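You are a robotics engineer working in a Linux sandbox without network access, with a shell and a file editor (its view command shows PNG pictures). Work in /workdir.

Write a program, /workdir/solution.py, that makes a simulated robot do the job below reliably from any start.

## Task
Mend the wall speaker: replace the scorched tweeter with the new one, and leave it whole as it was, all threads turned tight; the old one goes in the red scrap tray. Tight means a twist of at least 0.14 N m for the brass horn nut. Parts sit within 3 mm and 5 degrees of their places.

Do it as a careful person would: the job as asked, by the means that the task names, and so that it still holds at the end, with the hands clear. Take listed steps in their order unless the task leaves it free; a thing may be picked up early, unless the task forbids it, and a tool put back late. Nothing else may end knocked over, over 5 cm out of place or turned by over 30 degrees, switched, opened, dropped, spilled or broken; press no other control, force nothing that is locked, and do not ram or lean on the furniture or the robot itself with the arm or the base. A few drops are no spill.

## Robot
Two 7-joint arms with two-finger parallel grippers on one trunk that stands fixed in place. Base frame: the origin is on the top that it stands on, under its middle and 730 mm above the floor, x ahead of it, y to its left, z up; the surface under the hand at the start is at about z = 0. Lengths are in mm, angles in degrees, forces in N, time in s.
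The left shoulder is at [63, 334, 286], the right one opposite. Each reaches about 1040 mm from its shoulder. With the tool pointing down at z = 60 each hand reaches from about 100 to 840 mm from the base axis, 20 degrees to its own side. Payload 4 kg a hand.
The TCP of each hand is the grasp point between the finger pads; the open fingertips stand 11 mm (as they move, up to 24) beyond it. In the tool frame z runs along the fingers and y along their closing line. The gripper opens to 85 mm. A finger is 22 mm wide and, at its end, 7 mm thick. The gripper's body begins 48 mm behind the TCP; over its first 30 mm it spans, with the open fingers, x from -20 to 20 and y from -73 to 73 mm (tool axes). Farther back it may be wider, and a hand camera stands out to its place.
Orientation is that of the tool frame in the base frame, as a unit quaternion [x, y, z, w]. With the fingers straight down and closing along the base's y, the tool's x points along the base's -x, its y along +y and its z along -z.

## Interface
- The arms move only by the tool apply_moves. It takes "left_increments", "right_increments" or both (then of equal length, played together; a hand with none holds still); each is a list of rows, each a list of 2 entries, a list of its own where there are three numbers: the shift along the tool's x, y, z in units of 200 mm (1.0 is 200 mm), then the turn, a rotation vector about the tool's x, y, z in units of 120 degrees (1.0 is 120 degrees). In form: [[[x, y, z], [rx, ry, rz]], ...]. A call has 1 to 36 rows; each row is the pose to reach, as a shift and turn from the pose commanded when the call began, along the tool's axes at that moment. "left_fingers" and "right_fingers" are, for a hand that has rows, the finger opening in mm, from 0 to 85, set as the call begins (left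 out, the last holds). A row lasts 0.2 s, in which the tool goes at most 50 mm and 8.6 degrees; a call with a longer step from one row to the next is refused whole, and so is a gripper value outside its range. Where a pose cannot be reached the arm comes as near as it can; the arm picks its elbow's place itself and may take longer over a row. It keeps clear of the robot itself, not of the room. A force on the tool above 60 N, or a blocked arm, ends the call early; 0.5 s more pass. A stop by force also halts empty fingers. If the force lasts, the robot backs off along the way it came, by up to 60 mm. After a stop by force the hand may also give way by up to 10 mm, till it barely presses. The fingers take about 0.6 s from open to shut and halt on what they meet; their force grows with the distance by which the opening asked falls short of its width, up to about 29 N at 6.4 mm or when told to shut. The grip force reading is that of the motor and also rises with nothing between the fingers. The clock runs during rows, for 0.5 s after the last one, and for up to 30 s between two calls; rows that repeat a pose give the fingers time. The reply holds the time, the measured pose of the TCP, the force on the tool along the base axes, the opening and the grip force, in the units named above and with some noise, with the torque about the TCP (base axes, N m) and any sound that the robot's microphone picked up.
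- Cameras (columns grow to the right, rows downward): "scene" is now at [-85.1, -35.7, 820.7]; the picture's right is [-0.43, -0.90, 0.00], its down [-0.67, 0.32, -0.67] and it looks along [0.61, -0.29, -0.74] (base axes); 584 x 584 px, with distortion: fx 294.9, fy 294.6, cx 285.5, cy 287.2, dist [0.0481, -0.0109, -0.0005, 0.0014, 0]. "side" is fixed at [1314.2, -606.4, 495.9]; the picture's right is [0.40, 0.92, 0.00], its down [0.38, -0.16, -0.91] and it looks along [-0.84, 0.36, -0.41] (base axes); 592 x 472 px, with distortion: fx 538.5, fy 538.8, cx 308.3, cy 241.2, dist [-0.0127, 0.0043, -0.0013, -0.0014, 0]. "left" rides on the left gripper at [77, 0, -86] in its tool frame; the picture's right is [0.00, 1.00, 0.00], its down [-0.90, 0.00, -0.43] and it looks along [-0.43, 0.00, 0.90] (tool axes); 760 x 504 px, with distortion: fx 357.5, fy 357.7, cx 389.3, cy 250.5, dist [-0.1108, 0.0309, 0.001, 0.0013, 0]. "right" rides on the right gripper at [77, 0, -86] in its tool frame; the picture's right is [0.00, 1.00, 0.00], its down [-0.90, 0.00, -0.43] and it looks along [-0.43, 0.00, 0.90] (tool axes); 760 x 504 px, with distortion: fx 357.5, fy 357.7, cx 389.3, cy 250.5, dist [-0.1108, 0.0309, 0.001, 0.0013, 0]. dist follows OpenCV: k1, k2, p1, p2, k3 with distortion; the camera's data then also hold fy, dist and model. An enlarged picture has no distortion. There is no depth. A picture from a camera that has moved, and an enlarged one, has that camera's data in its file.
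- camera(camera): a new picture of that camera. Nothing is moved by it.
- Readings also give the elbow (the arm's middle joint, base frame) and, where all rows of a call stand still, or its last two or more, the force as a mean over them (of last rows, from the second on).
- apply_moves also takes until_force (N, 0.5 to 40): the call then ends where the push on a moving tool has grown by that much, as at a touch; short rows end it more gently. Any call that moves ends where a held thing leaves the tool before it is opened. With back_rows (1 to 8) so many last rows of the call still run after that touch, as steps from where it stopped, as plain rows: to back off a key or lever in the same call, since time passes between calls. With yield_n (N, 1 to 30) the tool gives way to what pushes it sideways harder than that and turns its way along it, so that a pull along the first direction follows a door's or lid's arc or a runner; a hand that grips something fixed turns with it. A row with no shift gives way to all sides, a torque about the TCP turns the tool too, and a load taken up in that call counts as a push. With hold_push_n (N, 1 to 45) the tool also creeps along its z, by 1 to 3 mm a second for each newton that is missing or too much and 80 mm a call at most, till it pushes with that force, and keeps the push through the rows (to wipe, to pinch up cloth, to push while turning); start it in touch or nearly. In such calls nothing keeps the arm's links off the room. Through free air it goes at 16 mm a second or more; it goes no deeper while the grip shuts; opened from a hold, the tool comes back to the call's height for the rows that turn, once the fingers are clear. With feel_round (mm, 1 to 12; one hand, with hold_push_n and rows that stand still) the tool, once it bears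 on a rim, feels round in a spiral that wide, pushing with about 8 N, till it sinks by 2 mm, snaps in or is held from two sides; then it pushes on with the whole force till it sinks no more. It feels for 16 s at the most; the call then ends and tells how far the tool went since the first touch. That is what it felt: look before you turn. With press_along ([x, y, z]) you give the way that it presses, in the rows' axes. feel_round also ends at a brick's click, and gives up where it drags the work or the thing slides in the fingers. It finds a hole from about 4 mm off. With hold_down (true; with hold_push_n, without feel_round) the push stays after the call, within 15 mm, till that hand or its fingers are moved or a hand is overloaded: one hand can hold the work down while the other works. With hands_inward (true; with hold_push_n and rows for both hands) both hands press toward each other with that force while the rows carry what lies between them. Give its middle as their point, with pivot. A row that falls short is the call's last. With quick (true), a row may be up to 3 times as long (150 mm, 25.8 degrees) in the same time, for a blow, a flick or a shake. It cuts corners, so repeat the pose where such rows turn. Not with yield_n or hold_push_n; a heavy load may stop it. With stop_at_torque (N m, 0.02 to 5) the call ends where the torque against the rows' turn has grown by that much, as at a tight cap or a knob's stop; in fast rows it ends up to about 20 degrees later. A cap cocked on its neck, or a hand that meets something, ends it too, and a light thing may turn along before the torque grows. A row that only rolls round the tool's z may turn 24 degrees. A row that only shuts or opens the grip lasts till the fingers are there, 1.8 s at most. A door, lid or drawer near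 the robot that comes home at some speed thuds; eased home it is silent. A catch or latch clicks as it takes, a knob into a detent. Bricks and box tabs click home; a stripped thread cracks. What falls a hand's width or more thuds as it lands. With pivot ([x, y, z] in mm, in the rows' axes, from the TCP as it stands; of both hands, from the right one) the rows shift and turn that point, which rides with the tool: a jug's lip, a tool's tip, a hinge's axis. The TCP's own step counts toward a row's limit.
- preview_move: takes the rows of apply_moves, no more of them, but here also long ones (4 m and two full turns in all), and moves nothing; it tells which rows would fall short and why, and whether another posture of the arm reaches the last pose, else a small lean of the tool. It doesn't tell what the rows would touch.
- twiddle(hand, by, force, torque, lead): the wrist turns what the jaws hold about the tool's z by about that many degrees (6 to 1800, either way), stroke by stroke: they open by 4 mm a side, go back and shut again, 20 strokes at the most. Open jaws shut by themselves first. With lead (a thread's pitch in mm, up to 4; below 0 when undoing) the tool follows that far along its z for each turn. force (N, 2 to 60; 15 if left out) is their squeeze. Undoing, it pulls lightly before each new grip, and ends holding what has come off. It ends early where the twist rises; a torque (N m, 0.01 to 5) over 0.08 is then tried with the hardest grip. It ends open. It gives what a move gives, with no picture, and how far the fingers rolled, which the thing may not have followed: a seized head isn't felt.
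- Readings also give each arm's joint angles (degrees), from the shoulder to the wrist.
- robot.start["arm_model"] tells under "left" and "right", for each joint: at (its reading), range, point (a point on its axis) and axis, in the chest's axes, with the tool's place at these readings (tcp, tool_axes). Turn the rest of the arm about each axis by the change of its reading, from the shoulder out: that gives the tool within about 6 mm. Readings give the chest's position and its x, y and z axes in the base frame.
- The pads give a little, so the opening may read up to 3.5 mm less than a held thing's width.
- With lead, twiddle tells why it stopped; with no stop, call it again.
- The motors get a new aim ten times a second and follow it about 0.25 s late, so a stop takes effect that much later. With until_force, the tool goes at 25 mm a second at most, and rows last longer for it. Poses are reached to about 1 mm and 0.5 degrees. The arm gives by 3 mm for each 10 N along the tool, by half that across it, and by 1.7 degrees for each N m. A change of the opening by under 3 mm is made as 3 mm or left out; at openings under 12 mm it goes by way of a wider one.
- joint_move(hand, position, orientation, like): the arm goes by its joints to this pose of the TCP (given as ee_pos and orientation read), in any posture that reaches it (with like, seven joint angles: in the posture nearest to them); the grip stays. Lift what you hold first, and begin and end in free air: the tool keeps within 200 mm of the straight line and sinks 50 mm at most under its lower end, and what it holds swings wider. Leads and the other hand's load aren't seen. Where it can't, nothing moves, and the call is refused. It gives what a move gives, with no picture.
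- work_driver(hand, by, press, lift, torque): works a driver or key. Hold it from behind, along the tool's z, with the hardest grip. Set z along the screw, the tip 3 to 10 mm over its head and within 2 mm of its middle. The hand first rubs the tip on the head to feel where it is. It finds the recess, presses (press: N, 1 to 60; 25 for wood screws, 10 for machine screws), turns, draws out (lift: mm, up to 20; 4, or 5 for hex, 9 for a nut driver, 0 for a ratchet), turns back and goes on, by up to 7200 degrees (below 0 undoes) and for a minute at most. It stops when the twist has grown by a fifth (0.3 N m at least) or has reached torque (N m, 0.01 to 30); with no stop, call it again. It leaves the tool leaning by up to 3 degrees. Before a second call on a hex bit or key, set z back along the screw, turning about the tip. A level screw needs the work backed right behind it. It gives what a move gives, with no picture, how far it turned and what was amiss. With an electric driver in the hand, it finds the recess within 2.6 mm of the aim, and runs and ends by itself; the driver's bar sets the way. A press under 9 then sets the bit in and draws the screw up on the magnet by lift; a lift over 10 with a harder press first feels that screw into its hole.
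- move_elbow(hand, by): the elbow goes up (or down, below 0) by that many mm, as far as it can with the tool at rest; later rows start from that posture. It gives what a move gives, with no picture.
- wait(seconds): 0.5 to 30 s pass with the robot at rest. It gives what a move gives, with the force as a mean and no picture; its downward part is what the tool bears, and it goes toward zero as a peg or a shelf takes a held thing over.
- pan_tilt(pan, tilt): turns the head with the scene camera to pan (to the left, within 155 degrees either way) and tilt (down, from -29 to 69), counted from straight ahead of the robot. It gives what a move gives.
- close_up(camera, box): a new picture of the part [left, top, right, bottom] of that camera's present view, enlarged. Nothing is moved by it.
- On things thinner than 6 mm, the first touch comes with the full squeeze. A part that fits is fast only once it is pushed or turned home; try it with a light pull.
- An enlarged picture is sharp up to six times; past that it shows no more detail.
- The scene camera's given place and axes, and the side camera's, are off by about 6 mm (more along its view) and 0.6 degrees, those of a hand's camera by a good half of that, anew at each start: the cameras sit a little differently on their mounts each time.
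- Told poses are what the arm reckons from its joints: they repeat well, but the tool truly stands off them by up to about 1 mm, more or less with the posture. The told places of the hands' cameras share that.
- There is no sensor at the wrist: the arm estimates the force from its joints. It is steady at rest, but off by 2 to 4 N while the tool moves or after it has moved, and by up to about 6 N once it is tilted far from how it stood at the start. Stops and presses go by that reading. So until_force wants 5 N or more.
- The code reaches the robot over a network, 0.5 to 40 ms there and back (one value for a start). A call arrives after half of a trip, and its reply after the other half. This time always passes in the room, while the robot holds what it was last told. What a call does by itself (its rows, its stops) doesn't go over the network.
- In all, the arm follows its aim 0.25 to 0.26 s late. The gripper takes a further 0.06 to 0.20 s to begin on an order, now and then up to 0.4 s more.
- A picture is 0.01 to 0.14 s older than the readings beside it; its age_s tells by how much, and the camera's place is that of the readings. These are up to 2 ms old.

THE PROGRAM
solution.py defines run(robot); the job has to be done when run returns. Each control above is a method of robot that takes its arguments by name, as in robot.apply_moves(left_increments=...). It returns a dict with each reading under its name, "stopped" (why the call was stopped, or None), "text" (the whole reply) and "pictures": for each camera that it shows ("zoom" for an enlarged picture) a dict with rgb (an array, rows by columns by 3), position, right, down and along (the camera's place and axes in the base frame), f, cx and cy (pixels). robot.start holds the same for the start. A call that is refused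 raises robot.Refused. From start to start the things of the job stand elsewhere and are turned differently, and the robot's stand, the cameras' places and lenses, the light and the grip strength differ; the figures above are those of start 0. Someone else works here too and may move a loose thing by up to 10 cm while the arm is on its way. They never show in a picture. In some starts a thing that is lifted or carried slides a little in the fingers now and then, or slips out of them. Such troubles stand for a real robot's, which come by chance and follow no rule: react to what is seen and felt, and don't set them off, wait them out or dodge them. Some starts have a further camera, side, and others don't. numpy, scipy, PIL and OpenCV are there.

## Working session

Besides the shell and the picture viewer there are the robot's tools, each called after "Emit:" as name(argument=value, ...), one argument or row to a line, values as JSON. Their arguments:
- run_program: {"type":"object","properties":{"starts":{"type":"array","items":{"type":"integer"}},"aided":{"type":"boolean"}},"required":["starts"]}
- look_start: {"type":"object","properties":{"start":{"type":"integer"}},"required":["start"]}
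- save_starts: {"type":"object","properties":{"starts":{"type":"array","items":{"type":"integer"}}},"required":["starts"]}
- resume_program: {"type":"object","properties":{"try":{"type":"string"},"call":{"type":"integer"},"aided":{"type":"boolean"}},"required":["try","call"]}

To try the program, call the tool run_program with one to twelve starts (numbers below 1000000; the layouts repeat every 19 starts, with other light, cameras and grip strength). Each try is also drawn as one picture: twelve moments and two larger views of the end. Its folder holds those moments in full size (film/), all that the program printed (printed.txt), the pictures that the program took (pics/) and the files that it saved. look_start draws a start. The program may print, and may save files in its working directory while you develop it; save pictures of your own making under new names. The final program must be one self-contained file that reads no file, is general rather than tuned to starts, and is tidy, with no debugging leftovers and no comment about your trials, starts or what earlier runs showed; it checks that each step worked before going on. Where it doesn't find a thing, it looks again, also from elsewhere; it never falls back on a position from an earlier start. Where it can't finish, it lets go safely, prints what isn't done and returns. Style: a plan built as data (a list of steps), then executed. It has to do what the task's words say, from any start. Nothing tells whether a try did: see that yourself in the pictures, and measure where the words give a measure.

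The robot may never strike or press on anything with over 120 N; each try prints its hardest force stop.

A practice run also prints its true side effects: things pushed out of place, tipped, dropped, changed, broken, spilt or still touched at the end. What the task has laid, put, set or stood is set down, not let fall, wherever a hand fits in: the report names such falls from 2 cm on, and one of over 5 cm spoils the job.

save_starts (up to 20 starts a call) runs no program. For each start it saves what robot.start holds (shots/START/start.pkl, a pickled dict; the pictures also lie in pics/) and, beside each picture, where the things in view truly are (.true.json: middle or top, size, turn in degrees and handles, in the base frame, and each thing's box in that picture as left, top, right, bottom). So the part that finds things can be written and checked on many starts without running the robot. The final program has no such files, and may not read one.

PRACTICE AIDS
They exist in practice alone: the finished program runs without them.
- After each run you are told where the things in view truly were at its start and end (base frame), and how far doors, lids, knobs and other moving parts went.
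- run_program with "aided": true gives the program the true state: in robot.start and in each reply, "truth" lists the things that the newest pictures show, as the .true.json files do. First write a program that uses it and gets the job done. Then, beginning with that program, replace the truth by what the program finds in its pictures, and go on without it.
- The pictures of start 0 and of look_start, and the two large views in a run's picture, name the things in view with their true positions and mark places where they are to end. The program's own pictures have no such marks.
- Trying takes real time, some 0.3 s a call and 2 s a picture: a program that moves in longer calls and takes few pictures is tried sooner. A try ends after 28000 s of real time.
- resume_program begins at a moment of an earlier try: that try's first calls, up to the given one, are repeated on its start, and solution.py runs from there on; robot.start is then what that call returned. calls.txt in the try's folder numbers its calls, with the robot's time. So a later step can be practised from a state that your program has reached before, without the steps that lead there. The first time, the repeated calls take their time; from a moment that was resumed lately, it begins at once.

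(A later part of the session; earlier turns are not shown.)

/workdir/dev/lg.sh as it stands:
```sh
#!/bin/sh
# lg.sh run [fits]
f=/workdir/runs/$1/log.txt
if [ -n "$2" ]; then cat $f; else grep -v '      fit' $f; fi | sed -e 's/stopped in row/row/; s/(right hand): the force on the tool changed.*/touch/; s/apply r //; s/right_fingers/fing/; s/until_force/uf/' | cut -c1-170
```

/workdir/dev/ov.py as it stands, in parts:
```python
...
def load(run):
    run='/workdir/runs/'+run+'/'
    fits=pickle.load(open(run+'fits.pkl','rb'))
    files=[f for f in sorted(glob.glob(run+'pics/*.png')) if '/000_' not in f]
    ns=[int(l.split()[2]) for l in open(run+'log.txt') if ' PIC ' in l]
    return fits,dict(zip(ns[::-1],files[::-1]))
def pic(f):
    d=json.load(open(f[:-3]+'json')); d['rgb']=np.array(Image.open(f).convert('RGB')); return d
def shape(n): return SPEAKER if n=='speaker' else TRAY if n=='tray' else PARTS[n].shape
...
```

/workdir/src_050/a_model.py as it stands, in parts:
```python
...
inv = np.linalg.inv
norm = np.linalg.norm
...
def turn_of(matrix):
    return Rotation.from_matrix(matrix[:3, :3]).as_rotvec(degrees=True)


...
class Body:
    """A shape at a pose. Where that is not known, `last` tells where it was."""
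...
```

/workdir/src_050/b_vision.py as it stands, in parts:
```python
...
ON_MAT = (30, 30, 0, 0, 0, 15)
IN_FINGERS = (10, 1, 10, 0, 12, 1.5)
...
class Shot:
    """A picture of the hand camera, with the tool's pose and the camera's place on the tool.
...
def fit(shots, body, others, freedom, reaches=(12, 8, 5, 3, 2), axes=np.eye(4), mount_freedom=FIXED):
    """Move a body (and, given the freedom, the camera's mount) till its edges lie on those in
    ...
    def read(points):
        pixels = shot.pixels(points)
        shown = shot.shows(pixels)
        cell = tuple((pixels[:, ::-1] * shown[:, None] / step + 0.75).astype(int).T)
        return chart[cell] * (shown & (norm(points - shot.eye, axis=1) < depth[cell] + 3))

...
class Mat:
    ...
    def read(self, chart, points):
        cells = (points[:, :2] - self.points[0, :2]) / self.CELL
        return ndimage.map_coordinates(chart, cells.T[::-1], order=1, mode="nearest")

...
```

View /workdir/runs/051_start323/film.png

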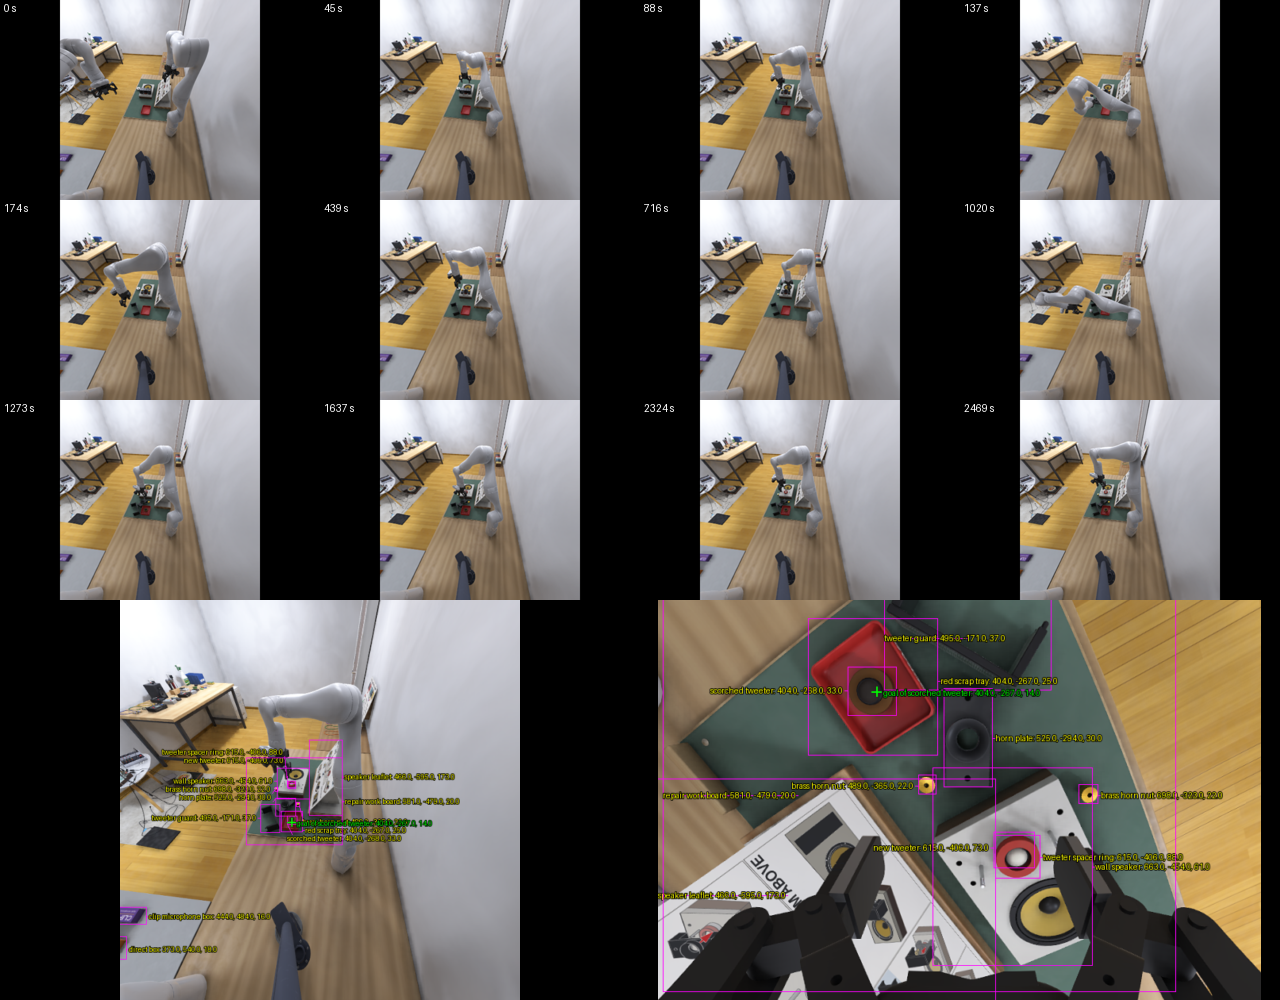

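View /workdir/runs/051_start322/film.png

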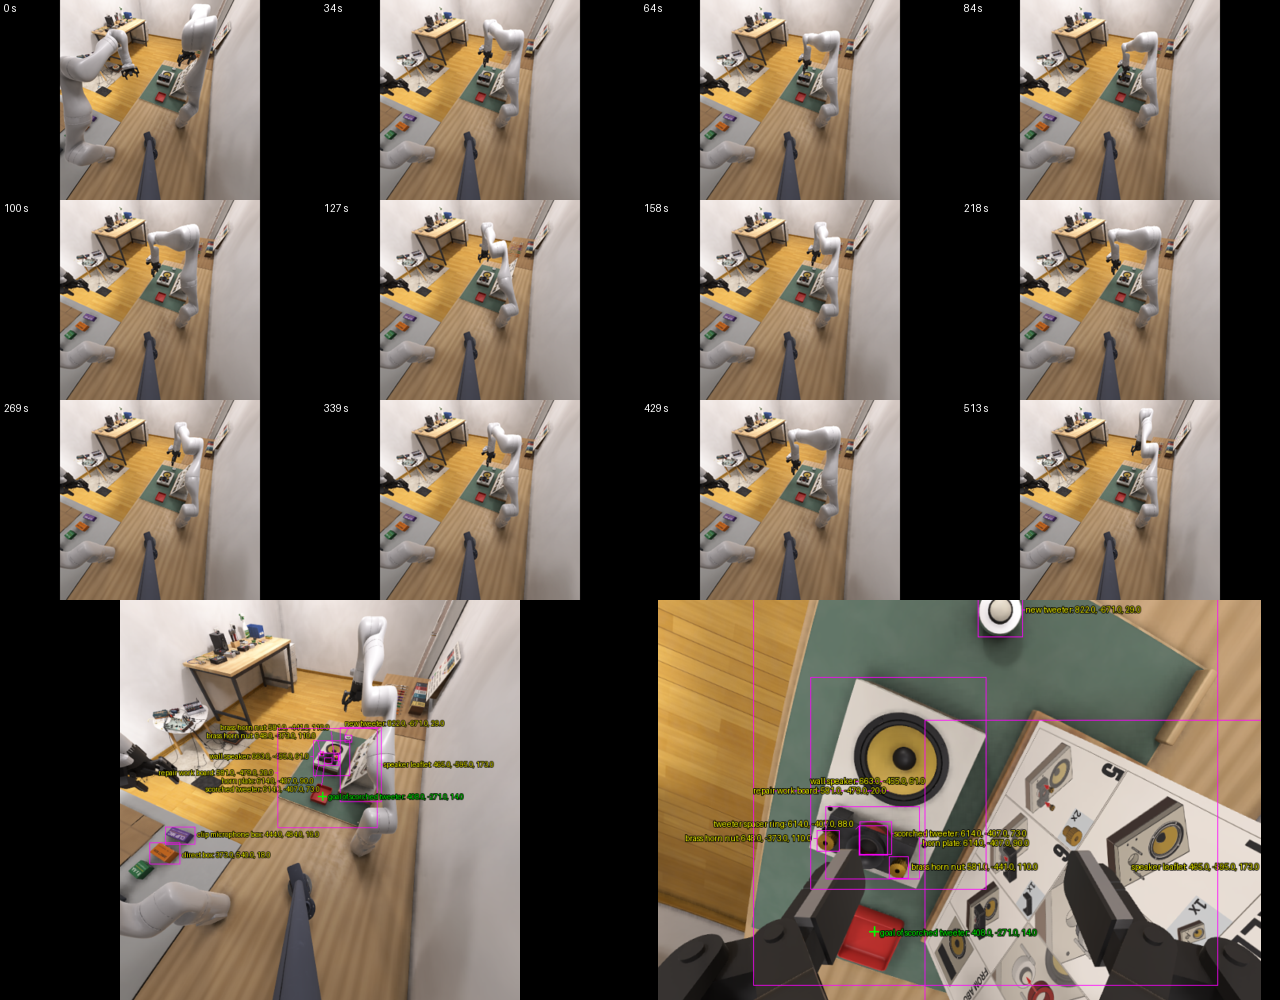

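```bash
cd /workdir && sh dev/lg.sh 051_start323 f | awk '/=== step 10 call 377/{f=1} f' | awk '/> search/{s=1; print} /      found/{s=0} !s' | head -110
```

```text
=== step 10 call 377
> fit_part horn plate
> approach horn plate
> best_grasp horn plate
      pinch 0 [97.1 -122.1 47.9 y-90.4 t-5.0 0.0] 78 cpu 0.1
  c378 t1128 [96.6 -130.8 148.1 y-90.2 t-4.7 -0.2] o78.9 F [-1.9, -0.2, 1.0] q3 0 q5 3 q7 34 {'fing': 78.0}  
  c379 PIC 104 zoom 1.0
      fit horn plate p104 [102.8 -125.4 10.0 y0.7 t0.0 -0.0] d [ 5.73 -4.61  0.  ] [ 0.   -0.    1.06] sup 0.12 24 free 110001
      fit horn plate p104 [127.6 -125.1 10.0 y1.6 t0.0 0.0] d [-0.02  0.33  0.  ] [ 0.    0.   -1.23] sup 0.93 313 free 110001
      fit horn plate p104 [76.8 178.5 10.0 y-52.3 t0.0 0.0] d [-8.85  6.56  0.  ] [ 0.    0.   -7.13] sup 0.14 25 free 110001
      fit horn plate p104 [128.0 171.2 10.0 y-108.8 t0.0 0.0] d [-8.59  0.07  0.  ] [ 0.    0.   26.44] sup 0.14 39 free 110001
      fit horn plate p104 [258.2 -83.1 10.0 y-54.6 t0.0 0.0] d [3.75 0.69 0.  ] [0.   0.   8.58] sup 0.10 6 free 110001
      fit horn plate p104 [271.3 -37.0 10.0 y-124.0 t0.0 0.0] d [-12.46  -2.33   0.  ] [0.   0.   5.21] sup 0.07 5 free 110001
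      fit horn plate p104 [94.9 -94.1 10.0 y-88.4 t0.0 0.0] d [ 0.87 -0.85  0.  ] [ 0.    0.   -1.17] sup 0.23 44 free 110001
> approach horn plate
> best_grasp horn plate
      pinch 1 [127.6 -125.1 59.5 y-133.4 t0.0 0.0] 75 cpu 0.2
  c380 t1132 [127.2 -125.3 160.1 y-133.3 t0.0 -0.3] o74.8 F [0.5, 0.0, -0.1] q3 7 q5 -6 q7 -3 {'fing': 75.0}  
  c381 PIC 105 zoom 1.0
      fit horn plate p105 [127.5 -125.3 10.0 y-178.4 t0.0 0.0] d [0.1  0.21 0.  ] [0.   0.   0.05] sup 0.76 194 free 110001
  c382 t1133 [127.5 -125.1 92.0 y-133.3 t0.0 -0.3] o74.8 F [-0.4, -1.0, 1.0] q3 7 q5 -6 q7 -3   
  c383 PIC 106 zoom 1.0
      fit horn plate p106 [127.6 -125.1 10.0 y-178.4 t0.0 0.0] d [-0.12 -0.2   0.  ] [ 0.    0.   -0.03] sup 0.72 143 free 110001
  c384 t1135 [127.5 -125.1 90.1 y-133.3 t0.0 -0.3] o74.8 F [0.0, -1.3, 2.4] q3 7 q5 -6 q7 -3   
  c385 t1138 [127.5 -124.8 59.6 y-133.3 t0.0 -0.3] o74.8 F [-1.0, 0.6, 2.2] q3 6 q5 -6 q7 -3 {'uf': 6}  
  c386 PIC 107 zoom 1.0
      fit horn plate p107 [127.7 -125.2 10.0 y-178.5 t0.0 0.0] d [-0.06  0.12  0.  ] [ 0.    0.   -0.12] sup 0.71 120 free 110001
> close_on horn plate
  c387 t1140 [127.5 -125.0 59.8 y-133.3 t0.0 -0.3] o49.3 F [-1.1, 0.6, 2.0] q3 6 q5 -7 q7 -3 {'fing': 0.0}  
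  c388 PIC 108 zoom 1.0
      fit horn plate p108 [128.0 -124.9 10.0 y-178.0 t-0.0 0.0] d [-0.49 -0.09 -0.  ] [-0.    0.    0.59] sup 0.65 103 free 110001
      fit horn plate p108 [127.8 -125.1 10.3 y-178.0 t0.1 0.1] d [0.23 0.14 0.34] [ 0.12 -0.12 -0.08] sup 0.71 112 free 111011
     grip [-0.43 -0.03 49.88] lean 0.4 seen [-0.18  0.03 49.55]
  c389 t1142 [127.8 -125.2 72.2 y-133.3 t0.1 -0.3] o49.3 F [-1.1, -0.5, -1.3] q3 6 q5 -6 q7 -3 {'uf': 25}  
> stand_up horn plate
> lay_aside horn plate
> free_spot horn plate
      [143.5 -15.4 10.0 y-120.0 t0.0 0.0] tool [143.3 -15.8 59.9 y-75.3 t0.1 -0.3] cpu 2.1
> put
  c390 t1146 [127.1 -124.6 140.3 y-133.3 t0.0 -0.3] o49.3 F [-0.3, 1.2, -0.1] q3 7 q5 -6 q7 -3   
  c391 t1148 [143.2 -15.5 140.1 y-75.4 t0.1 -0.4] o49.3 F [0.9, 1.3, -0.7] q3 -7 q5 4 q7 51   
  c392 t1150 [143.1 -15.7 82.0 y-75.4 t0.1 -0.4] o49.3 F [-0.6, 1.1, 0.6] q3 -6 q5 5 q7 51   
> check_grip
  c393 PIC 109 zoom 1.0
     grip [-0.43 -0.03 49.88] lean 0.4 seen [-0.18  0.03 49.55]
  c394 t1150 [143.4 -14.9 75.0 y-75.4 t0.0 -0.3] o49.3 F [0.1, 1.3, 0.7] q3 -6 q5 5 q7 50   
  c395 t1153 [142.8 -15.8 60.0 y-75.3 t-0.0 -0.4] o49.3 F [-0.7, 0.0, 2.6] q3 -6 q5 5 q7 50 {'uf': 5} STOP row 9 touch
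  c396 t1154 [142.8 -15.9 60.0 y-75.3 t-0.0 -0.4] o49.3 F [-0.4, 0.1, 1.7] q3 -6 q5 5 q7 50 {'uf': 5} STOP row 3 touch
> let_go
  c397 t1155 [142.8 -15.9 59.9 y-75.3 t-0.0 -0.4] o63.6 F [-0.2, -0.1, 1.4] q3 -6 q5 5 q7 50 {'fing': 63.0}  
  c398 t1156 [143.1 -15.2 90.0 y-75.3 t0.2 -0.3] o63.6 F [-0.9, 0.2, -0.5] q3 -6 q5 5 q7 51   
  c399 t1157 [143.1 -15.6 135.2 y-75.3 t-0.0 -0.4] o63.6 F [-0.5, 0.2, -1.1] q3 -7 q5 4 q7 51   
  c400 PIC 110 zoom 1.0
      fit horn plate p110 [142.8 -15.6 10.0 y-120.3 t0.0 0.0] d [ 0.54 -0.43  0.  ] [-0.   -0.   -0.27] sup 0.45 114 free 110001
      fit horn plate p110 [132.5 237.7 10.0 y-76.6 t0.0 0.0] d [-2.69 -4.17  0.  ] [ 0.    0.   -1.35] sup 0.14 22 free 110001
      fit horn plate p110 [96.4 233.0 10.0 y-81.1 t0.0 0.0] d [-5.56  1.95  0.  ] [ 0.    0.   -5.84] sup 0.17 34 free 110001
      fit horn plate p110 [142.8 -15.6 10.0 y-120.3 t0.0 0.0] d [-1.    1.74  0.  ] [0.   0.   2.94] sup 0.45 114 free 110001
      fit horn plate p110 [161.4 -26.4 10.0 y-120.1 t0.0 0.0] d [-1.19 -3.42  0.  ] [0.   0.   3.07] sup 0.42 101 free 110001
      fit horn plate p110 [93.3 -18.9 10.0 y-42.6 t0.0 0.0] d [1.27 2.72 0.  ] [0.   0.   2.64] sup 0.17 26 free 110001
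      fit horn plate p110 [205.3 -40.0 10.0 y-64.4 t0.0 0.0] d [-0.57 -4.26 -0.  ] [ 0.    0.   -1.21] sup 0.16 32 free 110001
> search horn plate
      found [142.6 -16.4 29.5 y-120.6 t0.0 0.0] tilt 0 low 10.0 cpu 66.2
> approach horn plate
> best_grasp horn plate
      pinch 0 [141.4 -15.7 47.9 y-30.6 t5.0 0.0] 78 cpu 0.1
  c409 t1215 [133.9 -10.2 146.7 y-30.2 t5.4 0.1] o78.5 F [-0.8, 1.5, 1.4] q3 -21 q5 8 q7 96 {'fing': 78.0}  
  c410 PIC 115 zoom 1.0
      fit horn plate p115 [142.7 -15.8 10.0 y59.2 t0.0 0.0] d [0.56 0.13 0.  ] [ 0.    0.   -0.18] sup 0.43 79 free 110001
      fit horn plate p115 [-21.6 142.0 10.0 y-22.3 t0.0 0.0] d [  3.66 -10.5    0.  ] [ 0.    0.   10.95] sup 0.10 8 free 110001
      fit horn plate p115 [210.8 -38.3 10.0 y-62.5 t0.0 0.0] d [-3.29 -1.44  0.  ] [ 0.    0.   -5.27] sup 0.13 14 free 110001
      fit horn plate p115 [75.9 -19.4 10.0 y-4.2 t0.0 0.0] d [-7.74  3.97  0.  ] [ 0.    0.   -0.99] sup 0.11 15 free 110001
      fit horn plate p115 [142.7 -15.8 10.0 y-120.8 t0.0 0.0] d [0.96 0.39 0.  ] [0.   0.   2.43] sup 0.43 79 free 110001
      fit horn plate p115 [-23.6 123.4 10.0 y-19.2 t0.0 0.0] d [11.12 -1.68  0.  ] [0.   0.   8.01] sup 0.08 8 free 110001
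      fit horn plate p115 [157.7 -24.7 10.0 y-120.9 t0.0 0.0] d [-0.72 -1.86  0.  ] [0.   0.   2.29] sup 0.43 75 free 110001
> approach horn plate
> search horn plate
      found [142.6 -15.9 29.5 y-120.8 t0.0 0.0] tilt 0 low 10.0 cpu 67.7
> best_grasp horn plate
      pinch 0 [141.4 -15.2 47.9 y-30.8 t5.0 0.0] 78 cpu 0.1
  c419 t1273 [134.3 -9.6 146.8 y-30.6 t5.2 0.3] o78.5 F [-0.1, 1.5, -0.1] q3 -21 q5 7 q7 96 {'fing': 78.0}  
  c420 PIC 120 zoom 1.0
      fit horn plate p120 [143.1 -15.7 10.0 y59.3 t0.0 0.0] d [ 0.4  -0.28 -0.  ] [0.  0.  0.1] sup 0.41 76 free 110001
      fit horn plate p120 [-33.9 145.6 10.0 y-45.0 t0.0 0.0] d [ -6.78 -11.56   0.  ] [  0.     0.   -17.76] sup 0.17 24 free 110001
      fit horn plate p120 [-28.5 129.6 10.0 y-26.8 t0.0 0.0] d [6.16 0.19 0.  ] [0.   0.   0.38] sup 0.09 11 free 110001
      fit horn plate p120 [143.1 -15.7 10.0 y-120.7 t0.0 0.0] d [ 1.17 -0.13  0.  ] [0.   0.   2.47] sup 0.42 77 free 110001
      fit horn plate p120 [213.0 -37.3 10.0 y-62.6 t0.0 0.0] d [-3.4   0.26  0.  ] [ 0.    0.   -5.36] sup 0.13 14 free 110001
      fit horn plate p120 [87.7 -21.5 10.0 y-5.4 t0.0 0.0] d [3.23 2.45 0.  ] [ 0.    0.   -2.23] sup 0.03 5 free 110001
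      fit horn plate p120 [169.8 -31.6 10.0 y-120.9 t0.0 0.0] d [-1.26 -5.19  0.  ] [0.   0.   2.29] sup 0.42 66 free 110001
> approach horn plate
> search horn plate
      found [142.7 -16.1 29.5 y-120.6 t0.0 0.0] tilt 0 low 10.0 cpu 67.4
> best_grasp horn plate
      pinch 0 [141.5 -15.4 47.9 y-30.6 t5.0 0.0] 78 cpu 0.1
  c429 t1331 [134.3 -10.3 146.9 y-30.5 t5.2 0.3] o78.5 F [-0.6, 0.6, 1.1] q3 -20 q5 7 q7 96 {'fing': 78.0}  
  c430 PIC 125 zoom 1.0
      fit horn plate p125 [142.6 -15.8 10.0 y59.3 t0.0 0.0] d [0.24 0.22 0.  ] [ 0.    0.   -0.12] sup 0.43 80 free 110001
      fit horn plate p125 [-24.7 130.7 10.0 y-26.5 t0.0 0.0] d [  7.08 -18.68   0.  ] [0.   0.   6.69] sup 0.12 16 free 110001
      fit horn plate p125 [212.7 -39.5 10.0 y-64.6 t0.0 0.0] d [-1.87 -0.92  0.  ] [ 0.    0.   -7.36] sup 0.13 14 free 110001
      fit horn plate p125 [-24.5 124.8 10.0 y-23.2 t0.0 0.0] d [11.95 -1.89  0.  ] [0.   0.   4.02] sup 0.08 11 free 110001
      fit horn plate p125 [87.0 -15.5 10.0 y-10.0 t0.0 0.0] d [ 2.82 -0.44  0.  ] [ 0.    0.   -6.81] sup 0.01 1 free 110001
      fit horn plate p125 [142.6 -15.8 10.0 y-120.7 t0.0 0.0] d [-1.34  3.34  0.  ] [0.   0.   2.52] sup 0.43 80 free 110001
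      fit horn plate p125 [159.5 -25.7 10.0 y-121.0 t0.0 0.0] d [-0.69 -0.65  0.  ] [0.  0.  2.2] sup 0.42 73 free 110001
> approach horn plate
> search horn plate
      found [142.5 -16.2 29.5 y59.4 t0.0 0.0] tilt 0 low 10.0 cpu 70.9
> best_grasp horn plate
      pinch 0 [141.3 -15.5 47.9 y-30.6 t5.0 0.0] 78 cpu 0.1
  c439 t1390 [133.9 -9.9 147.3 y-30.3 t5.3 0.3] o78.5 F [-1.1, 0.6, 1.9] q3 -21 q5 8 q7 96 {'fing': 78.0}  
  c440 PIC 130 zoom 1.0
      fit horn plate p130 [142.8 -15.9 10.0 y59.2 t0.0 0.0] d [ 0.51 -0.11  0.  ] [ 0.   0.  -0.2] sup 0.38 69 free 110001
```

```bash
cd /workdir && cat dev/ov.py; cat dev/one.py; sh dev/lg.sh 051_start322 | sed -n 28,75p
```

```text
# ov.py run pic[,pic..] : overlay the fits of these pictures
import sys,pickle,json,glob
exec(''.join(open('/workdir/src/'+f).read() for f in ('a_model.py','b_vision.py')))
from PIL import Image
def load(run):
    run='/workdir/runs/'+run+'/'
    fits=pickle.load(open(run+'fits.pkl','rb'))
    files=[f for f in sorted(glob.glob(run+'pics/*.png')) if '/000_' not in f]
    ns=[int(l.split()[2]) for l in open(run+'log.txt') if ' PIC ' in l]
    return fits,dict(zip(ns[::-1],files[::-1]))
def pic(f):
    d=json.load(open(f[:-3]+'json')); d['rgb']=np.array(Image.open(f).convert('RGB')); return d
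def shape(n): return SPEAKER if n=='speaker' else TRAY if n=='tray' else PARTS[n].shape
def draw(shot,name,P,im,col,others=()):
    s=shape(name); q=carried(P,s.edges[:,:3]); d=cast(shot.eye,q,[*others,Body(s,P),shot.hand])[0]; ok=d>norm(q-shot.eye,axis=1)-1.5
    for x in shot.pixels(q[ok]): cv2.circle(im,tuple(int(v*16) for v in x),12,col,-1,cv2.LINE_AA,4)
if __name__=='__main__':
    fits,files=load(sys.argv[1]); ims=[]
    for n in map(int,sys.argv[2].split(',')):
        im=np.ascontiguousarray((255*(pic(files[n])['rgb'][:,:,::-1]/255.)**.75).astype(np.uint8))
        fs=[f for f in fits if f['pic']==n]
        for name in {f['name'] for f in fs}:
            if len(sys.argv)>3: break
            f=max((f for f in fs if f['name']==name),key=lambda f:f['support'])
            draw(Shot(pic(files[n]),f['mount'],f['balance'],f['opening']),name,f['pose'],im,(0,255,0) if f['support']>.55 else (0,0,255))
        cv2.putText(im,str(n),(5,20),0,.7,(0,255,255),2); ims.append(cv2.resize(im,(608,403),interpolation=cv2.INTER_AREA))
    if len(ims)>1 and len(ims)%2: ims.append(ims[0]*0)
    out=ims[0] if len(ims)==1 else np.vstack([np.hstack(ims[i:i+2]) for i in range(0,len(ims),2)])
    cv2.imwrite('/workdir/pics/ov.png',out)
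# one.py run name pic[:idx] ... : enlarged overlay of the logged fit (first or idx-th for that picture)
import sys
exec(open('/workdir/dev/ov.py').read().split("if __name__")[0])
def crop(run,name,n,idx=0,W=500):
    fits,files=load(run); fs=[f for f in fits if f['pic']==n and f['name']==name]
    f=fs[idx] if idx is not None else max(fs,key=lambda f:f['support'])
    shot=Shot(pic(files[n]),f['mount'],f['balance'],f['opening']); sh=shape(name); others=[Body(shape(a),p) for a,p in f['others']]
    im=np.ascontiguousarray((255*(pic(files[n])['rgb'][:,:,::-1]/255.)**.75).astype(np.uint8))
    b=Body(sh,f['pose']); px=shot.pixels(b.points); c=px.mean(0); k=min(8,.75*W/np.ptp(px,axis=0).max())
    out=cv2.warpAffine(im,np.array([[k,0,W/2-k*c[0]],[0,k,W/2-k*c[1]]]),(W,W),flags=cv2.INTER_CUBIC)
    m=find_edges(shot,b,others,2); q=shot.pixels(carried(b.pose,sh.edges[m.keep,:3])); ok=m.found&(norm(q-m.target,axis=1)<1.5*shot.zoom)
    for x,o,te in zip((q-c)*k+W/2,ok,m.telling): cv2.circle(out,tuple(int(v) for v in x),2,((0,255,0) if o else (0,0,255)) if te else (255,200,0),-1)
    cv2.putText(out,'%s %d %.2f'%(run[-3:],n,f['support']),(5,20),0,.6,(0,255,255),2); return out
ims=[]
for a in sys.argv[1:]:
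    run,name,ns=a.split(':')
    for n in ns.split(','): ims.append(crop(run,name.replace('_',' '),int(n.rstrip('b')),None if n.endswith('b') else 0))
while len(ims)%3: ims.append(ims[0]*0)
cv2.imwrite('/workdir/pics/ov.png',np.vstack([np.hstack(ims[i:i+3]) for i in range(0,len(ims),3)]))
     mount [-1.97  1.25  3.65] balance [0.96 1.   1.04] speaker [ 615.23 -405.44   10.  ] bias [0.18 0.54 0.1 ]
=== step 2 call 23
> lay_aside guard
> approach guard
> best_grasp guard
      pinch 0 [0.0 0.0 136.0 y-90.0 t0.0 0.0] 69 cpu 0.0
  c24 t74 [-0.3 0.5 235.7 y-90.0 t-0.1 0.2] o69.2 F [0.0, -1.4, -2.0] q3 -1 q5 0 q7 52 {'fing': 69.0}  
  c25 PIC 8 zoom 1.0
  c26 t76 [-0.0 0.4 167.7 y-89.9 t-0.1 0.2] o69.2 F [0.2, -1.6, -0.5] q3 -1 q5 1 q7 52   
  c27 PIC 9 zoom 1.0
  c28 t77 [0.2 0.0 165.9 y-89.9 t-0.1 0.2] o69.2 F [0.4, -0.8, -0.8] q3 -1 q5 1 q7 52   
  c29 t80 [0.2 -0.1 136.4 y-89.9 t-0.1 0.2] o69.2 F [-0.8, -1.6, 0.9] q3 -1 q5 1 q7 51 {'uf': 6}  
  c30 PIC 10 zoom 1.0
> close_on guard
  c31 t82 [-0.1 -0.3 136.7 y-89.9 t-0.1 0.2] o54.0 F [-1.7, -1.0, 3.4] q3 -1 q5 1 q7 51 {'fing': 0.0}  
  c32 PIC 11 zoom 1.0
     grip [-0.27 -0.52 75.57] lean 0.2 seen [-0.13 -0.52 75.62]
  c33 t84 [-0.1 0.1 152.9 y-89.9 t-0.1 0.2] o54.0 F [-1.5, -1.4, -3.5] q3 -1 q5 1 q7 51 {'uf': 25}  heard: pop
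> free_spot guard
      [307.4 -97.4 10.0 y-0.0 t-0.0 0.0] tool [307.2 -97.8 85.6 y-89.8 t-0.0 0.2] cpu 0.3
> put
  c34 t86 [0.3 0.4 219.8 y-89.9 t-0.1 -0.0] o54.0 F [0.2, -2.2, 0.0] q3 -1 q5 1 q7 52   
  c35 t88 [162.5 -51.6 220.5 y-89.9 t-0.0 0.1] o54.0 F [1.3, -3.1, -2.0] q3 -3 q5 2 q7 34   
## PRACTICE DROP guard [162.9 -51.3 145.0 y-0.1 t0.1 -0.0]
  c36 t89 [198.7 -63.3 219.7 y-89.8 t-0.0 0.1] o62.3 F [-0.5, -1.4, 0.2] q3 -4 q5 2 q7 29 {'fing': 62.0}  heard: thud
  c37 t91 [198.7 -63.3 219.6 y-89.9 t-0.0 0.1] o0.0 F [-0.3, -1.7, 0.2] q3 -4 q5 2 q7 29 {'fing': 0.0}  heard: thud, thud
!  put Trouble('practice drop')
!  lay_aside Trouble('practice drop')
> recover guard
  c38 t92 wait r [198.6 -63.4 219.6 y-89.9 t-0.0 0.1] o0.0 F [-0.3, -1.5, 0.5] q3 -4 q5 2 q7 29 {'seconds': 1}  
> let_go
  c39 t93 [198.7 -63.3 219.6 y-89.9 t-0.0 0.1] o14.1 F [-0.3, -1.6, 0.2] q3 -4 q5 2 q7 29 {'fing': 14.0}  
  c40 t94 [198.8 -62.9 250.3 y-89.9 t-0.0 0.1] o14.1 F [-0.4, 0.4, -1.6] q3 -4 q5 2 q7 29   
  c41 t96 [199.1 -62.9 295.0 y-89.9 t-0.0 0.1] o14.1 F [1.7, -1.2, -1.5] q3 -4 q5 2 q7 29   
  c42 t98 [0.1 -0.2 290.1 y-90.0 t-0.2 0.2] o85.1 F [-1.4, -3.0, 0.1] q3 0 q5 0 q7 52 {'fing': 85.0}  
  c43 PIC 12 zoom 1.0
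=== step 2 call 43
> lay_aside guard
> approach guard
> search guard
  c44 t100 [129.6 -62.4 250.7 y-90.0 t-0.2 0.2] o85.1 F [0.8, -2.3, -0.1] q3 -1 q5 1 q7 37 {'fing': 85.0}  
  c45 PIC 13 zoom 1.0
  c46 t102 [269.5 -62.2 250.1 y-90.0 t-0.2 0.2] o85.1 F [1.4, -3.1, 0.5] q3 -4 q5 2 q7 21 {'fing': 85.0}  
  c47 PIC 14 zoom 1.0
  c48 t112 [20.8 108.2 339.3 y-90.0 t-0.0 0.1] o85.1 F [-0.7, 0.2, -1.6] q3 3 q5 -1 q7 62 {'fing': 85.0}  
  c49 PIC 15 zoom 1.3
  c50 t114 [160.9 108.5 339.5 y-90.0 t0.1 0.1] o85.1 F [0.9, -2.3, -2.3] q3 0 q5 0 q7 50 {'fing': 85.0}  
  c51 PIC 16 zoom 1.3
```

```bash
cd /workdir && python dev/one.py 051_start323:horn_plate:110,115,120,105,104b,107
```

```text
(no output)
```

View /workdir/pics/ov.png

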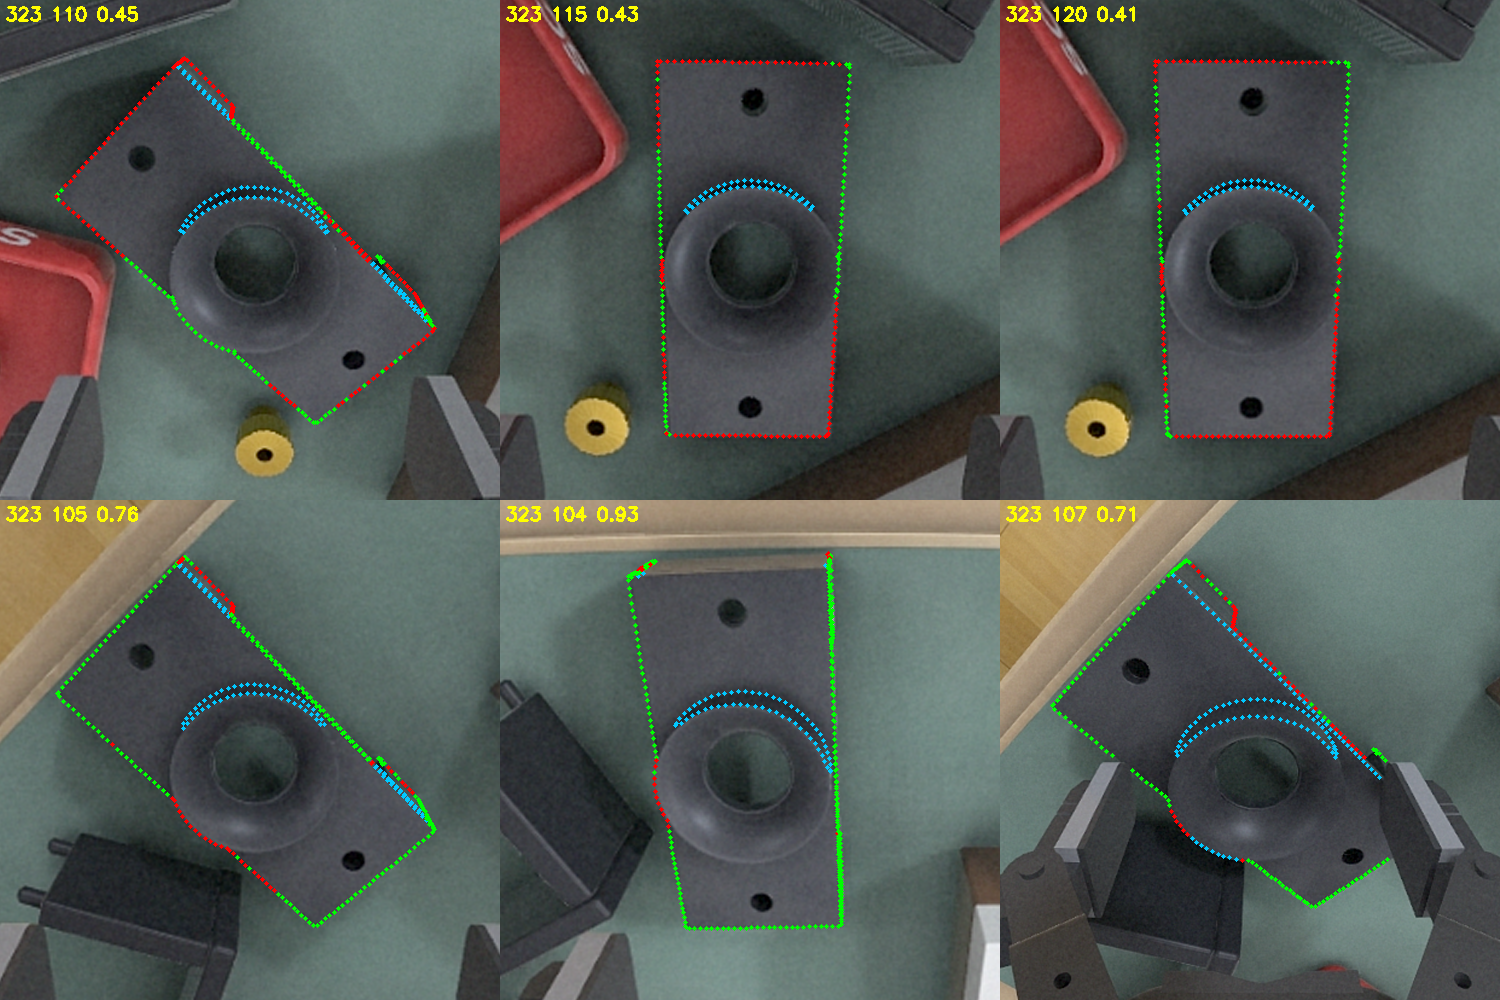

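```bash
cd /workdir && cat dev/ff.py; cat dev/sr.py; nproc
```

```text
# measures of the accepted finds of search
import sys
exec(open('/workdir/dev/ov.py').read().split("if __name__")[0])
def cases(runs):
    for run in runs:
        fits,files=load(run); pics=[]; name=None; lastseen=None
        for l in open(f'/workdir/runs/{run}/log.txt'):
            if ' PIC ' in l: pics.append(int(l.split()[2]))
            if l.startswith('> search'): name=l[9:].strip()
            if l.startswith('      found'):
                a,b=pics[-2:]; fs=[f for f in fits if f['pic']==a and f['name']==name and tuple(f['freedom'])==ANY_WAY]
                if not fs: continue
                yield run,name,a,b,fs,files,l.split('found')[1].split('cpu')[0]
def measures(name,P,shots,others):
    sh=shape(name); pts=carried(P,sh.points)
    odd=[oddness(s,sh,others)(pts).mean() for s in shots]
    d=np.min([o.distance(pts) for o in others],axis=0)
    return odd,(d<-2).mean(),d.min()
if __name__=='__main__':
    seen=set()
    for run,name,a,b,fs,files,txt in cases(sys.argv[1:]):
        key=(run,name,tuple(np.round(np.array(txt.strip(' [').split()[:3],float)/8)))
        if key in seen: continue
        seen.add(key)
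        others=[Body(shape(n),p) for n,p in fs[0]['others']]
        shots=[Shot(pic(files[n]),fs[0]['mount'],fs[0]['balance'],85) for n in (a,b)]
        sp=next(o.pose for o in others if o.shape is SPEAKER).copy(); sp[2,3]=0
        c=np.array(txt.strip(' [').split()[:3],float)
        near=[f for f in fs if norm(carried(inv(sp)@f['pose'],shape(name).middle)-c)<2.5] or fs
        f=max(near,key=lambda f:f['support'])
        odd,pen,dm=measures(name,f['pose'],shots,others)
        print(run[:3],run[9:],name[:9].ljust(9),a,'sup %.2f odd %5.2f %5.2f pen %.2f %5.1f'%(f['support'],*odd,pen,dm),c.round(),txt.split(']')[1],flush=True)
# replay logged searches offline: first lead of the wide pair, and the verdict on each close pair
import sys,os,time,glob,re
exec(open('/workdir/dev/ov.py').read().split("if __name__")[0])
exec(open('/workdir/src/c_arm.py').read()+open('/workdir/src/d_job.py').read())
np.set_printoptions(suppress=True,precision=0)
from multiprocessing import Pool
FIRST=1
def restore(f):
    d=pickle.load(open(f,'rb')); self=Job.__new__(Job); self.__dict__.update(d['rest']); self.held=None
    self.arm=Arm.__new__(Arm); self.arm.__dict__.update(d['arm'])
    self.speaker,self.tray=Body(SPEAKER,d['speaker']),Body(TRAY,d['tray']); self.parts={n:Body(PARTS[n].shape,p) for n,p in d['parts'].items()}
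    for n,p in d.get('last',{}).items(): self.parts[n].last=p
    self.mat=Mat.__new__(Mat); self.mat.middle=d['speaker'][:3,3]; self.mat.__dict__.update(d['mat']); self.mat.clutter=[Body(Shape([block(VAGUE,h[0],h[1],(-1,0),NO_EDGES)]),p) for h,p in self.mat.clutter]
    return self,d
def searches(run):
    L=open(f'runs/{run}/log.txt').read().split('\n'); out=[]; call=0
    for i,l in enumerate(L):
        m=re.match(r'  c(\d+) ',l)
        if m: call=int(m.group(1))
        if l.startswith('> search'):
            f=glob.glob(f'runs/{run}/srch_*_c{call}.pkl'); pics=[]; res=None
            for x in L[i+1:]:
                if ' PIC ' in x: pics.append((int(x.split()[2]),float(x.split()[4])))
                if x.startswith('      found'): res=np.array(x.split('[')[1].split()[:3],float); break
                if x.startswith('!'): break
            if f and len(pics)>=4: out.append((run,l[9:],f[0],pics,res))
    return out
def work(c):
    run,name,f,pics,res=c; t0=time.process_time()
    job,d=restore(f); fits,files=load(run); B=job.speaker.pose.copy(); B[2,3]=0
    S=lambda b:carried(inv(B)@b.pose,shape(name).middle)
    shots=lambda k:[Shot(pic(files[n]),job.arm.mount,job.arm.balance,85) for n,_ in pics[k:k+2]]
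    before={n:b.middle for n,b in [*job.parts.items(),('tray',job.tray)] if b.pose is not None}
    cl=Clues(job,name,shots(0)); lead=next(cl.leads(job.parts[name].last*(1,1,0)),None)
    txt='%s %s %-10s p%-3d n%-3d was %s lead %s'%(run[:3],run[9:],name[:10],pics[0][0],len(pics),res,None if lead is None else S(lead))
    ok=lead is not None and res is not None and norm(S(lead)-res)<15
    if res is not None:
        k=2 if ok and FIRST else len(pics)-2; fs=[x for x in fits if x['pic']==pics[k][0] and shape(x['name']) is shape(name) and tuple(x['freedom'])==ANY_WAY]
        cl=Clues(job,name,shots(k)); found=cl.confirm(lead if ok else Fit(fs[-1]['guess'],0.5,0,None))
        txt+=' -> '+('None' if not found else '%s t%d s%.2f o%.2f'%(S(Body(shape(name),found.pose)),angle_between(found.pose[:3,2],UP),found.support,cl.standing_out(found)))
        ok=ok and found is not None and norm(S(Body(shape(name),found.pose))-res)<4
    mv={n:int(norm(b.middle-before[n])) for n,b in [*job.parts.items(),('tray',job.tray)] if n in before and norm(b.middle-before[n])>4.5}
    return ok and not mv,txt+(' moved %s'%mv if mv else '')+' %ds'%(time.process_time()-t0)
if __name__=='__main__':
    C=[c for r in sys.argv[1:] for c in searches(r)]; n=0
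    for ok,txt in Pool(2).imap(work,C):
        n+=ok
        if not ok: print(txt,flush=True)
    print(n,'of',len(C),'same')
2
```

```bash
cd /workdir && cat > dev/dist.py <<'E'
import glob,pickle,numpy as np,collections,sys
from scipy.spatial.transform import Rotation as R
D=collections.defaultdict(list)
for f in sorted(glob.glob('runs/04[3-9]*/fits.pkl')+glob.glob('runs/05*/fits.pkl')):
    seen=set()
    for x in pickle.load(open(f,'rb')):
        key=(x['pic'],x['name'],x['freedom'])
        if key in seen: continue
        seen.add(key)
        d=np.linalg.inv(x['guess'])@x['pose']
        if np.linalg.norm(d[:3,3])<2 and np.linalg.norm(R.from_matrix(d[:3,:3]).as_rotvec(degrees=True))<2.5 and x['freedom'] in((30,30,0,0,0,15),(3,.3,10,10,10,5),(10,1,10,0,12,1.5),(3,3,0,0,0,1)) and x['pic']>8:
            D[x['name'],x['freedom']].append((round(x['support'],2),f.split('/')[1][:3]+'/'+f.split('/')[1][-3:],x['pic']))
for k,v in sorted(D.items()):
    v.sort(); s=np.array([a[0] for a in v]); print(k,len(v),np.percentile(s,[1,5,25,50]).round(2),[a for a in v if a[0]<.56][:8])
E
python dev/dist.py
```

```text
('first nut', (3, 0.3, 10, 10, 10, 5)) 52 [0.79 0.85 0.91 0.92] []
('first nut', (3, 3, 0, 0, 0, 1)) 172 [0.66 0.73 0.82 0.86] [(np.float64(0.5), '051/320', 124)]
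('first nut', (10, 1, 10, 0, 12, 1.5)) 151 [0.7  0.74 0.83 0.87] []
('first nut', (30, 30, 0, 0, 0, 15)) 445 [0.67 0.8  0.9  0.93] [(np.float64(0.0), '049/190', 117), (0.0, '049/192', 73), (0.0, '049/192', 91), (np.float64(0.0), '049/193', 76)]
('guard', (3, 0.3, 10, 10, 10, 5)) 28 [0.97 0.97 0.98 0.99] []
('guard', (3, 3, 0, 0, 0, 1)) 95 [0.63 0.68 0.81 0.91] []
('guard', (10, 1, 10, 0, 12, 1.5)) 84 [0.71 0.77 0.87 0.97] []
('guard', (30, 30, 0, 0, 0, 15)) 228 [0.46 0.51 0.78 0.94] [(np.float64(0.45), '051/323', 116), (np.float64(0.46), '051/323', 121), (np.float64(0.46), '051/323', 132), (np.float64(0.46), '051/323', 137), (np.float64(0.46), '051/323', 147), (np.float64(0.46), '051/323', 153), (np.float64(0.47), '051/323', 126), (np.float64(0.47), '051/323', 142)]
('horn plate', (3, 0.3, 10, 10, 10, 5)) 30 [0.98 0.99 1.   1.  ] []
('horn plate', (3, 3, 0, 0, 0, 1)) 81 [0.68 0.78 0.91 0.96] []
('horn plate', (10, 1, 10, 0, 12, 1.5)) 81 [0.71 0.8  0.93 0.97] []
('horn plate', (30, 30, 0, 0, 0, 15)) 204 [0.38 0.41 0.76 0.86] [(np.float64(0.36), '051/323', 166), (np.float64(0.38), '051/323', 130), (np.float64(0.38), '051/323', 141), (np.float64(0.38), '051/323', 171), (np.float64(0.38), '051/323', 191), (np.float64(0.39), '051/323', 157), (np.float64(0.39), '051/323', 217), (np.float64(0.4), '051/323', 201)]
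('new tweeter', (3, 0.3, 10, 10, 10, 5)) 27 [0.72 0.74 0.76 0.8 ] []
('new tweeter', (3, 3, 0, 0, 0, 1)) 81 [0.4  0.6  0.71 0.75] [(np.float64(0.39), '049/192', 69), (np.float64(0.4), '049/198', 66), (np.float64(0.53), '045/310', 15)]
('new tweeter', (10, 1, 10, 0, 12, 1.5)) 73 [0.64 0.69 0.71 0.78] []
('new tweeter', (30, 30, 0, 0, 0, 15)) 289 [0.37 0.59 0.79 0.87] [(np.float64(0.0), '048/177', 46), (np.float64(0.29), '049/196', 289), (np.float64(0.34), '049/196', 287), (np.float64(0.37), '049/196', 96), (np.float64(0.38), '049/196', 282), (np.float64(0.4), '049/196', 285), (np.float64(0.41), '049/196', 283), (np.float64(0.5), '049/196', 95)]
('old tweeter', (3, 3, 0, 0, 0, 1)) 51 [0.65 0.78 0.89 0.9 ] []
('old tweeter', (10, 1, 10, 0, 12, 1.5)) 50 [0.77 0.86 0.89 0.91] []
('old tweeter', (30, 30, 0, 0, 0, 15)) 110 [0.53 0.7  0.92 0.95] [(np.float64(0.46), '049/192', 153), (np.float64(0.52), '049/189', 72)]
('spacer ring', (3, 0.3, 10, 10, 10, 5)) 41 [0.85 0.88 0.95 0.98] []
('spacer ring', (3, 3, 0, 0, 0, 1)) 90 [0.59 0.66 0.78 0.88] [(np.float64(0.41), '049/196', 58)]
('spacer ring', (10, 1, 10, 0, 12, 1.5)) 93 [0.77 0.78 0.81 0.85] []
('spacer ring', (30, 30, 0, 0, 0, 15)) 197 [0.   0.92 0.98 0.99] [(0.0, '049/192', 73), (0.0, '049/192', 91), (0.0, '049/196', 280), (0.0, '049/198', 79), (np.float64(0.0), '051/313', 53), (np.float64(0.0), '051/319', 71)]
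('speaker', (30, 30, 0, 0, 0, 15)) 1302 [0.86 0.91 0.99 1.  ] []
('tray', (30, 30, 0, 0, 0, 15)) 94 [0.   0.21 0.7  0.86] [(0.0, '048/181', 51), (0.0, '049/197', 51), (0.0, '049/198', 102), (np.float64(0.03), '047/172', 50), (np.float64(0.2), '051/322', 69), (np.float64(0.22), '051/323', 31), (np.float64(0.32), '051/322', 52), (np.float64(0.35), '051/322', 35)]
```

```bash
cd /workdir && cat > dev/shade.py <<'E'
import sys,collections
exec(open('/workdir/dev/ov.py').read().split("if __name__")[0].replace("open('/workdir/src/'+f).read()","open('/workdir/src/'+f).read().replace('np.full(len(targets), np.inf), np.ones(len(targets))','np.full(len(targets), np.inf), np.full(len(targets), SH[0])')"))
from multiprocessing import Pool
SH=[1.0]; LEV=(1,.85,.75,.65)
def work(run):
    fits,files=load(run); out=[]; by=collections.defaultdict(list); rng=np.random.default_rng(0)
    for x in fits:
        if x['pic']>8 and x['name']!='speaker' and x['freedom'] in (ON_MAT,IN_FINGERS,(3,3,0,0,0,1)): by[x['pic'],x['name'],x['freedom']].append(x)
    for (n,name,fr),xs in by.items():
        x=xs[0]; d=inv(x['guess'])@x['pose']; sh=shape(name)
        true=norm(d[:3,3])<2 and norm(turn_of(d))<2.5 and x['support']>0.35
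        best=max(xs,key=lambda x:x['support'])
        todo=[(x,1)] if true and (x['support']<.75 or rng.random()<.25) else []
        false=[y for y in xs[1:] if fr==ON_MAT and (true or best['support']>.7) and norm((y['pose']-(x if true else best)['pose'])[:3,3])>40 and 'nut' not in name]
        todo+=[(y,0) for y in sorted(false,key=lambda y:-y['support'])[:2]]
        if not todo or n not in files: continue
        shot=Shot(pic(files[n]),x['mount'],x['balance'],round(x['opening']))
        for y,lab in todo:
            others=[Body(shape(a),p) for a,p in y['others']]; r=[]
            for s in LEV:
                SH[0]=float(s); f=fit([shot],Body(sh,y['pose']),others,fr,(5,3,2),y['axes']); r.append((f.support,norm((f.pose-y['pose'])[:3,3]),f.seen))
            out.append((run,n,name,lab,r))
    return out
if __name__=='__main__':
    runs=[r.split('/')[-2] for r in sorted(glob.glob('runs/04[389]*/fits.pkl')+glob.glob('runs/051*/fits.pkl'))]
    R=[x for o in Pool(2).imap(work,runs) for x in o]; pickle.dump(R,open('dev/shade.pkl','wb'))
    np.set_printoptions(precision=2,suppress=True,linewidth=200)
    for name in sorted({r[2] for r in R}):
        for lab in (1,0):
            A=np.array([r[4] for r in R if r[2]==name and r[3]==lab])
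            if len(A): print(name.ljust(12),lab,len(A),'|'.join(str(np.percentile(A[:,k,0],(0,5,25,50) if lab else (50,90,100))) for k in range(len(LEV))),'shift95',np.percentile(A[:,:,1],95,axis=0) if lab else '')
E
time OMP_NUM_THREADS=1 timeout 570 python dev/shade.py
```

```text
first nut    1 195 [0.5  0.7  0.83 0.89]|[0.48 0.71 0.83 0.89]|[0.46 0.71 0.83 0.89]|[0.46 0.71 0.83 0.88] shift95 [0.25 0.26 0.28 0.27]
guard        1 142 [0.44 0.47 0.65 0.81]|[0.44 0.46 0.65 0.81]|[0.44 0.46 0.64 0.81]|[0.44 0.56 0.63 0.8 ] shift95 [0.4  0.41 0.4  1.8 ]
guard        0 6 [0.16 0.37 0.52]|[0.16 0.36 0.52]|[0.15 0.37 0.5 ]|[0.15 0.32 0.49] shift95 
horn plate   1 101 [0.36 0.39 0.5  0.73]|[0.39 0.42 0.53 0.74]|[0.42 0.45 0.59 0.76]|[0.49 0.51 0.65 0.78] shift95 [0.55 0.54 0.54 0.53]
horn plate   0 46 [0.13 0.31 0.36]|[0.13 0.32 0.37]|[0.13 0.32 0.34]|[0.13 0.31 0.36] shift95 
new tweeter  1 106 [0.39 0.5  0.78 0.93]|[0.35 0.5  0.79 0.94]|[0.34 0.53 0.8  0.94]|[0.32 0.52 0.8  0.94] shift95 [0.59 0.56 0.56 0.56]
new tweeter  0 2 [0.15 0.15 0.15]|[0.13 0.14 0.15]|[0.13 0.14 0.15]|[0.14 0.15 0.16] shift95 
old tweeter  1 57 [0.44 0.66 0.89 0.91]|[0.44 0.66 0.89 0.91]|[0.44 0.66 0.89 0.91]|[0.44 0.66 0.89 0.91] shift95 [0.52 0.52 0.52 0.52]
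old tweeter  0 8 [0.1  0.19 0.2 ]|[0.1  0.19 0.19]|[0.09 0.17 0.18]|[0.09 0.17 0.2 ] shift95 
spacer ring  1 74 [0.41 0.67 0.79 0.91]|[0.41 0.67 0.79 0.9 ]|[0.41 0.67 0.79 0.9 ]|[0.41 0.67 0.79 0.9 ] shift95 [0.02 0.02 0.02 0.02]
tray         1 50 [0.02 0.02 0.12 0.37]|[0.02 0.02 0.12 0.38]|[0.02 0.02 0.12 0.42]|[0.02 0.02 0.12 0.41] shift95 [2.42 2.43 2.43 2.43]
tray         0 6 [0.16 0.33 0.36]|[0.24 0.3  0.31]|[0.25 0.3  0.31]|[0.23 0.31 0.31] shift95 
real	2m38.707s
user	4m6.900s
sys	0m0.811s
```

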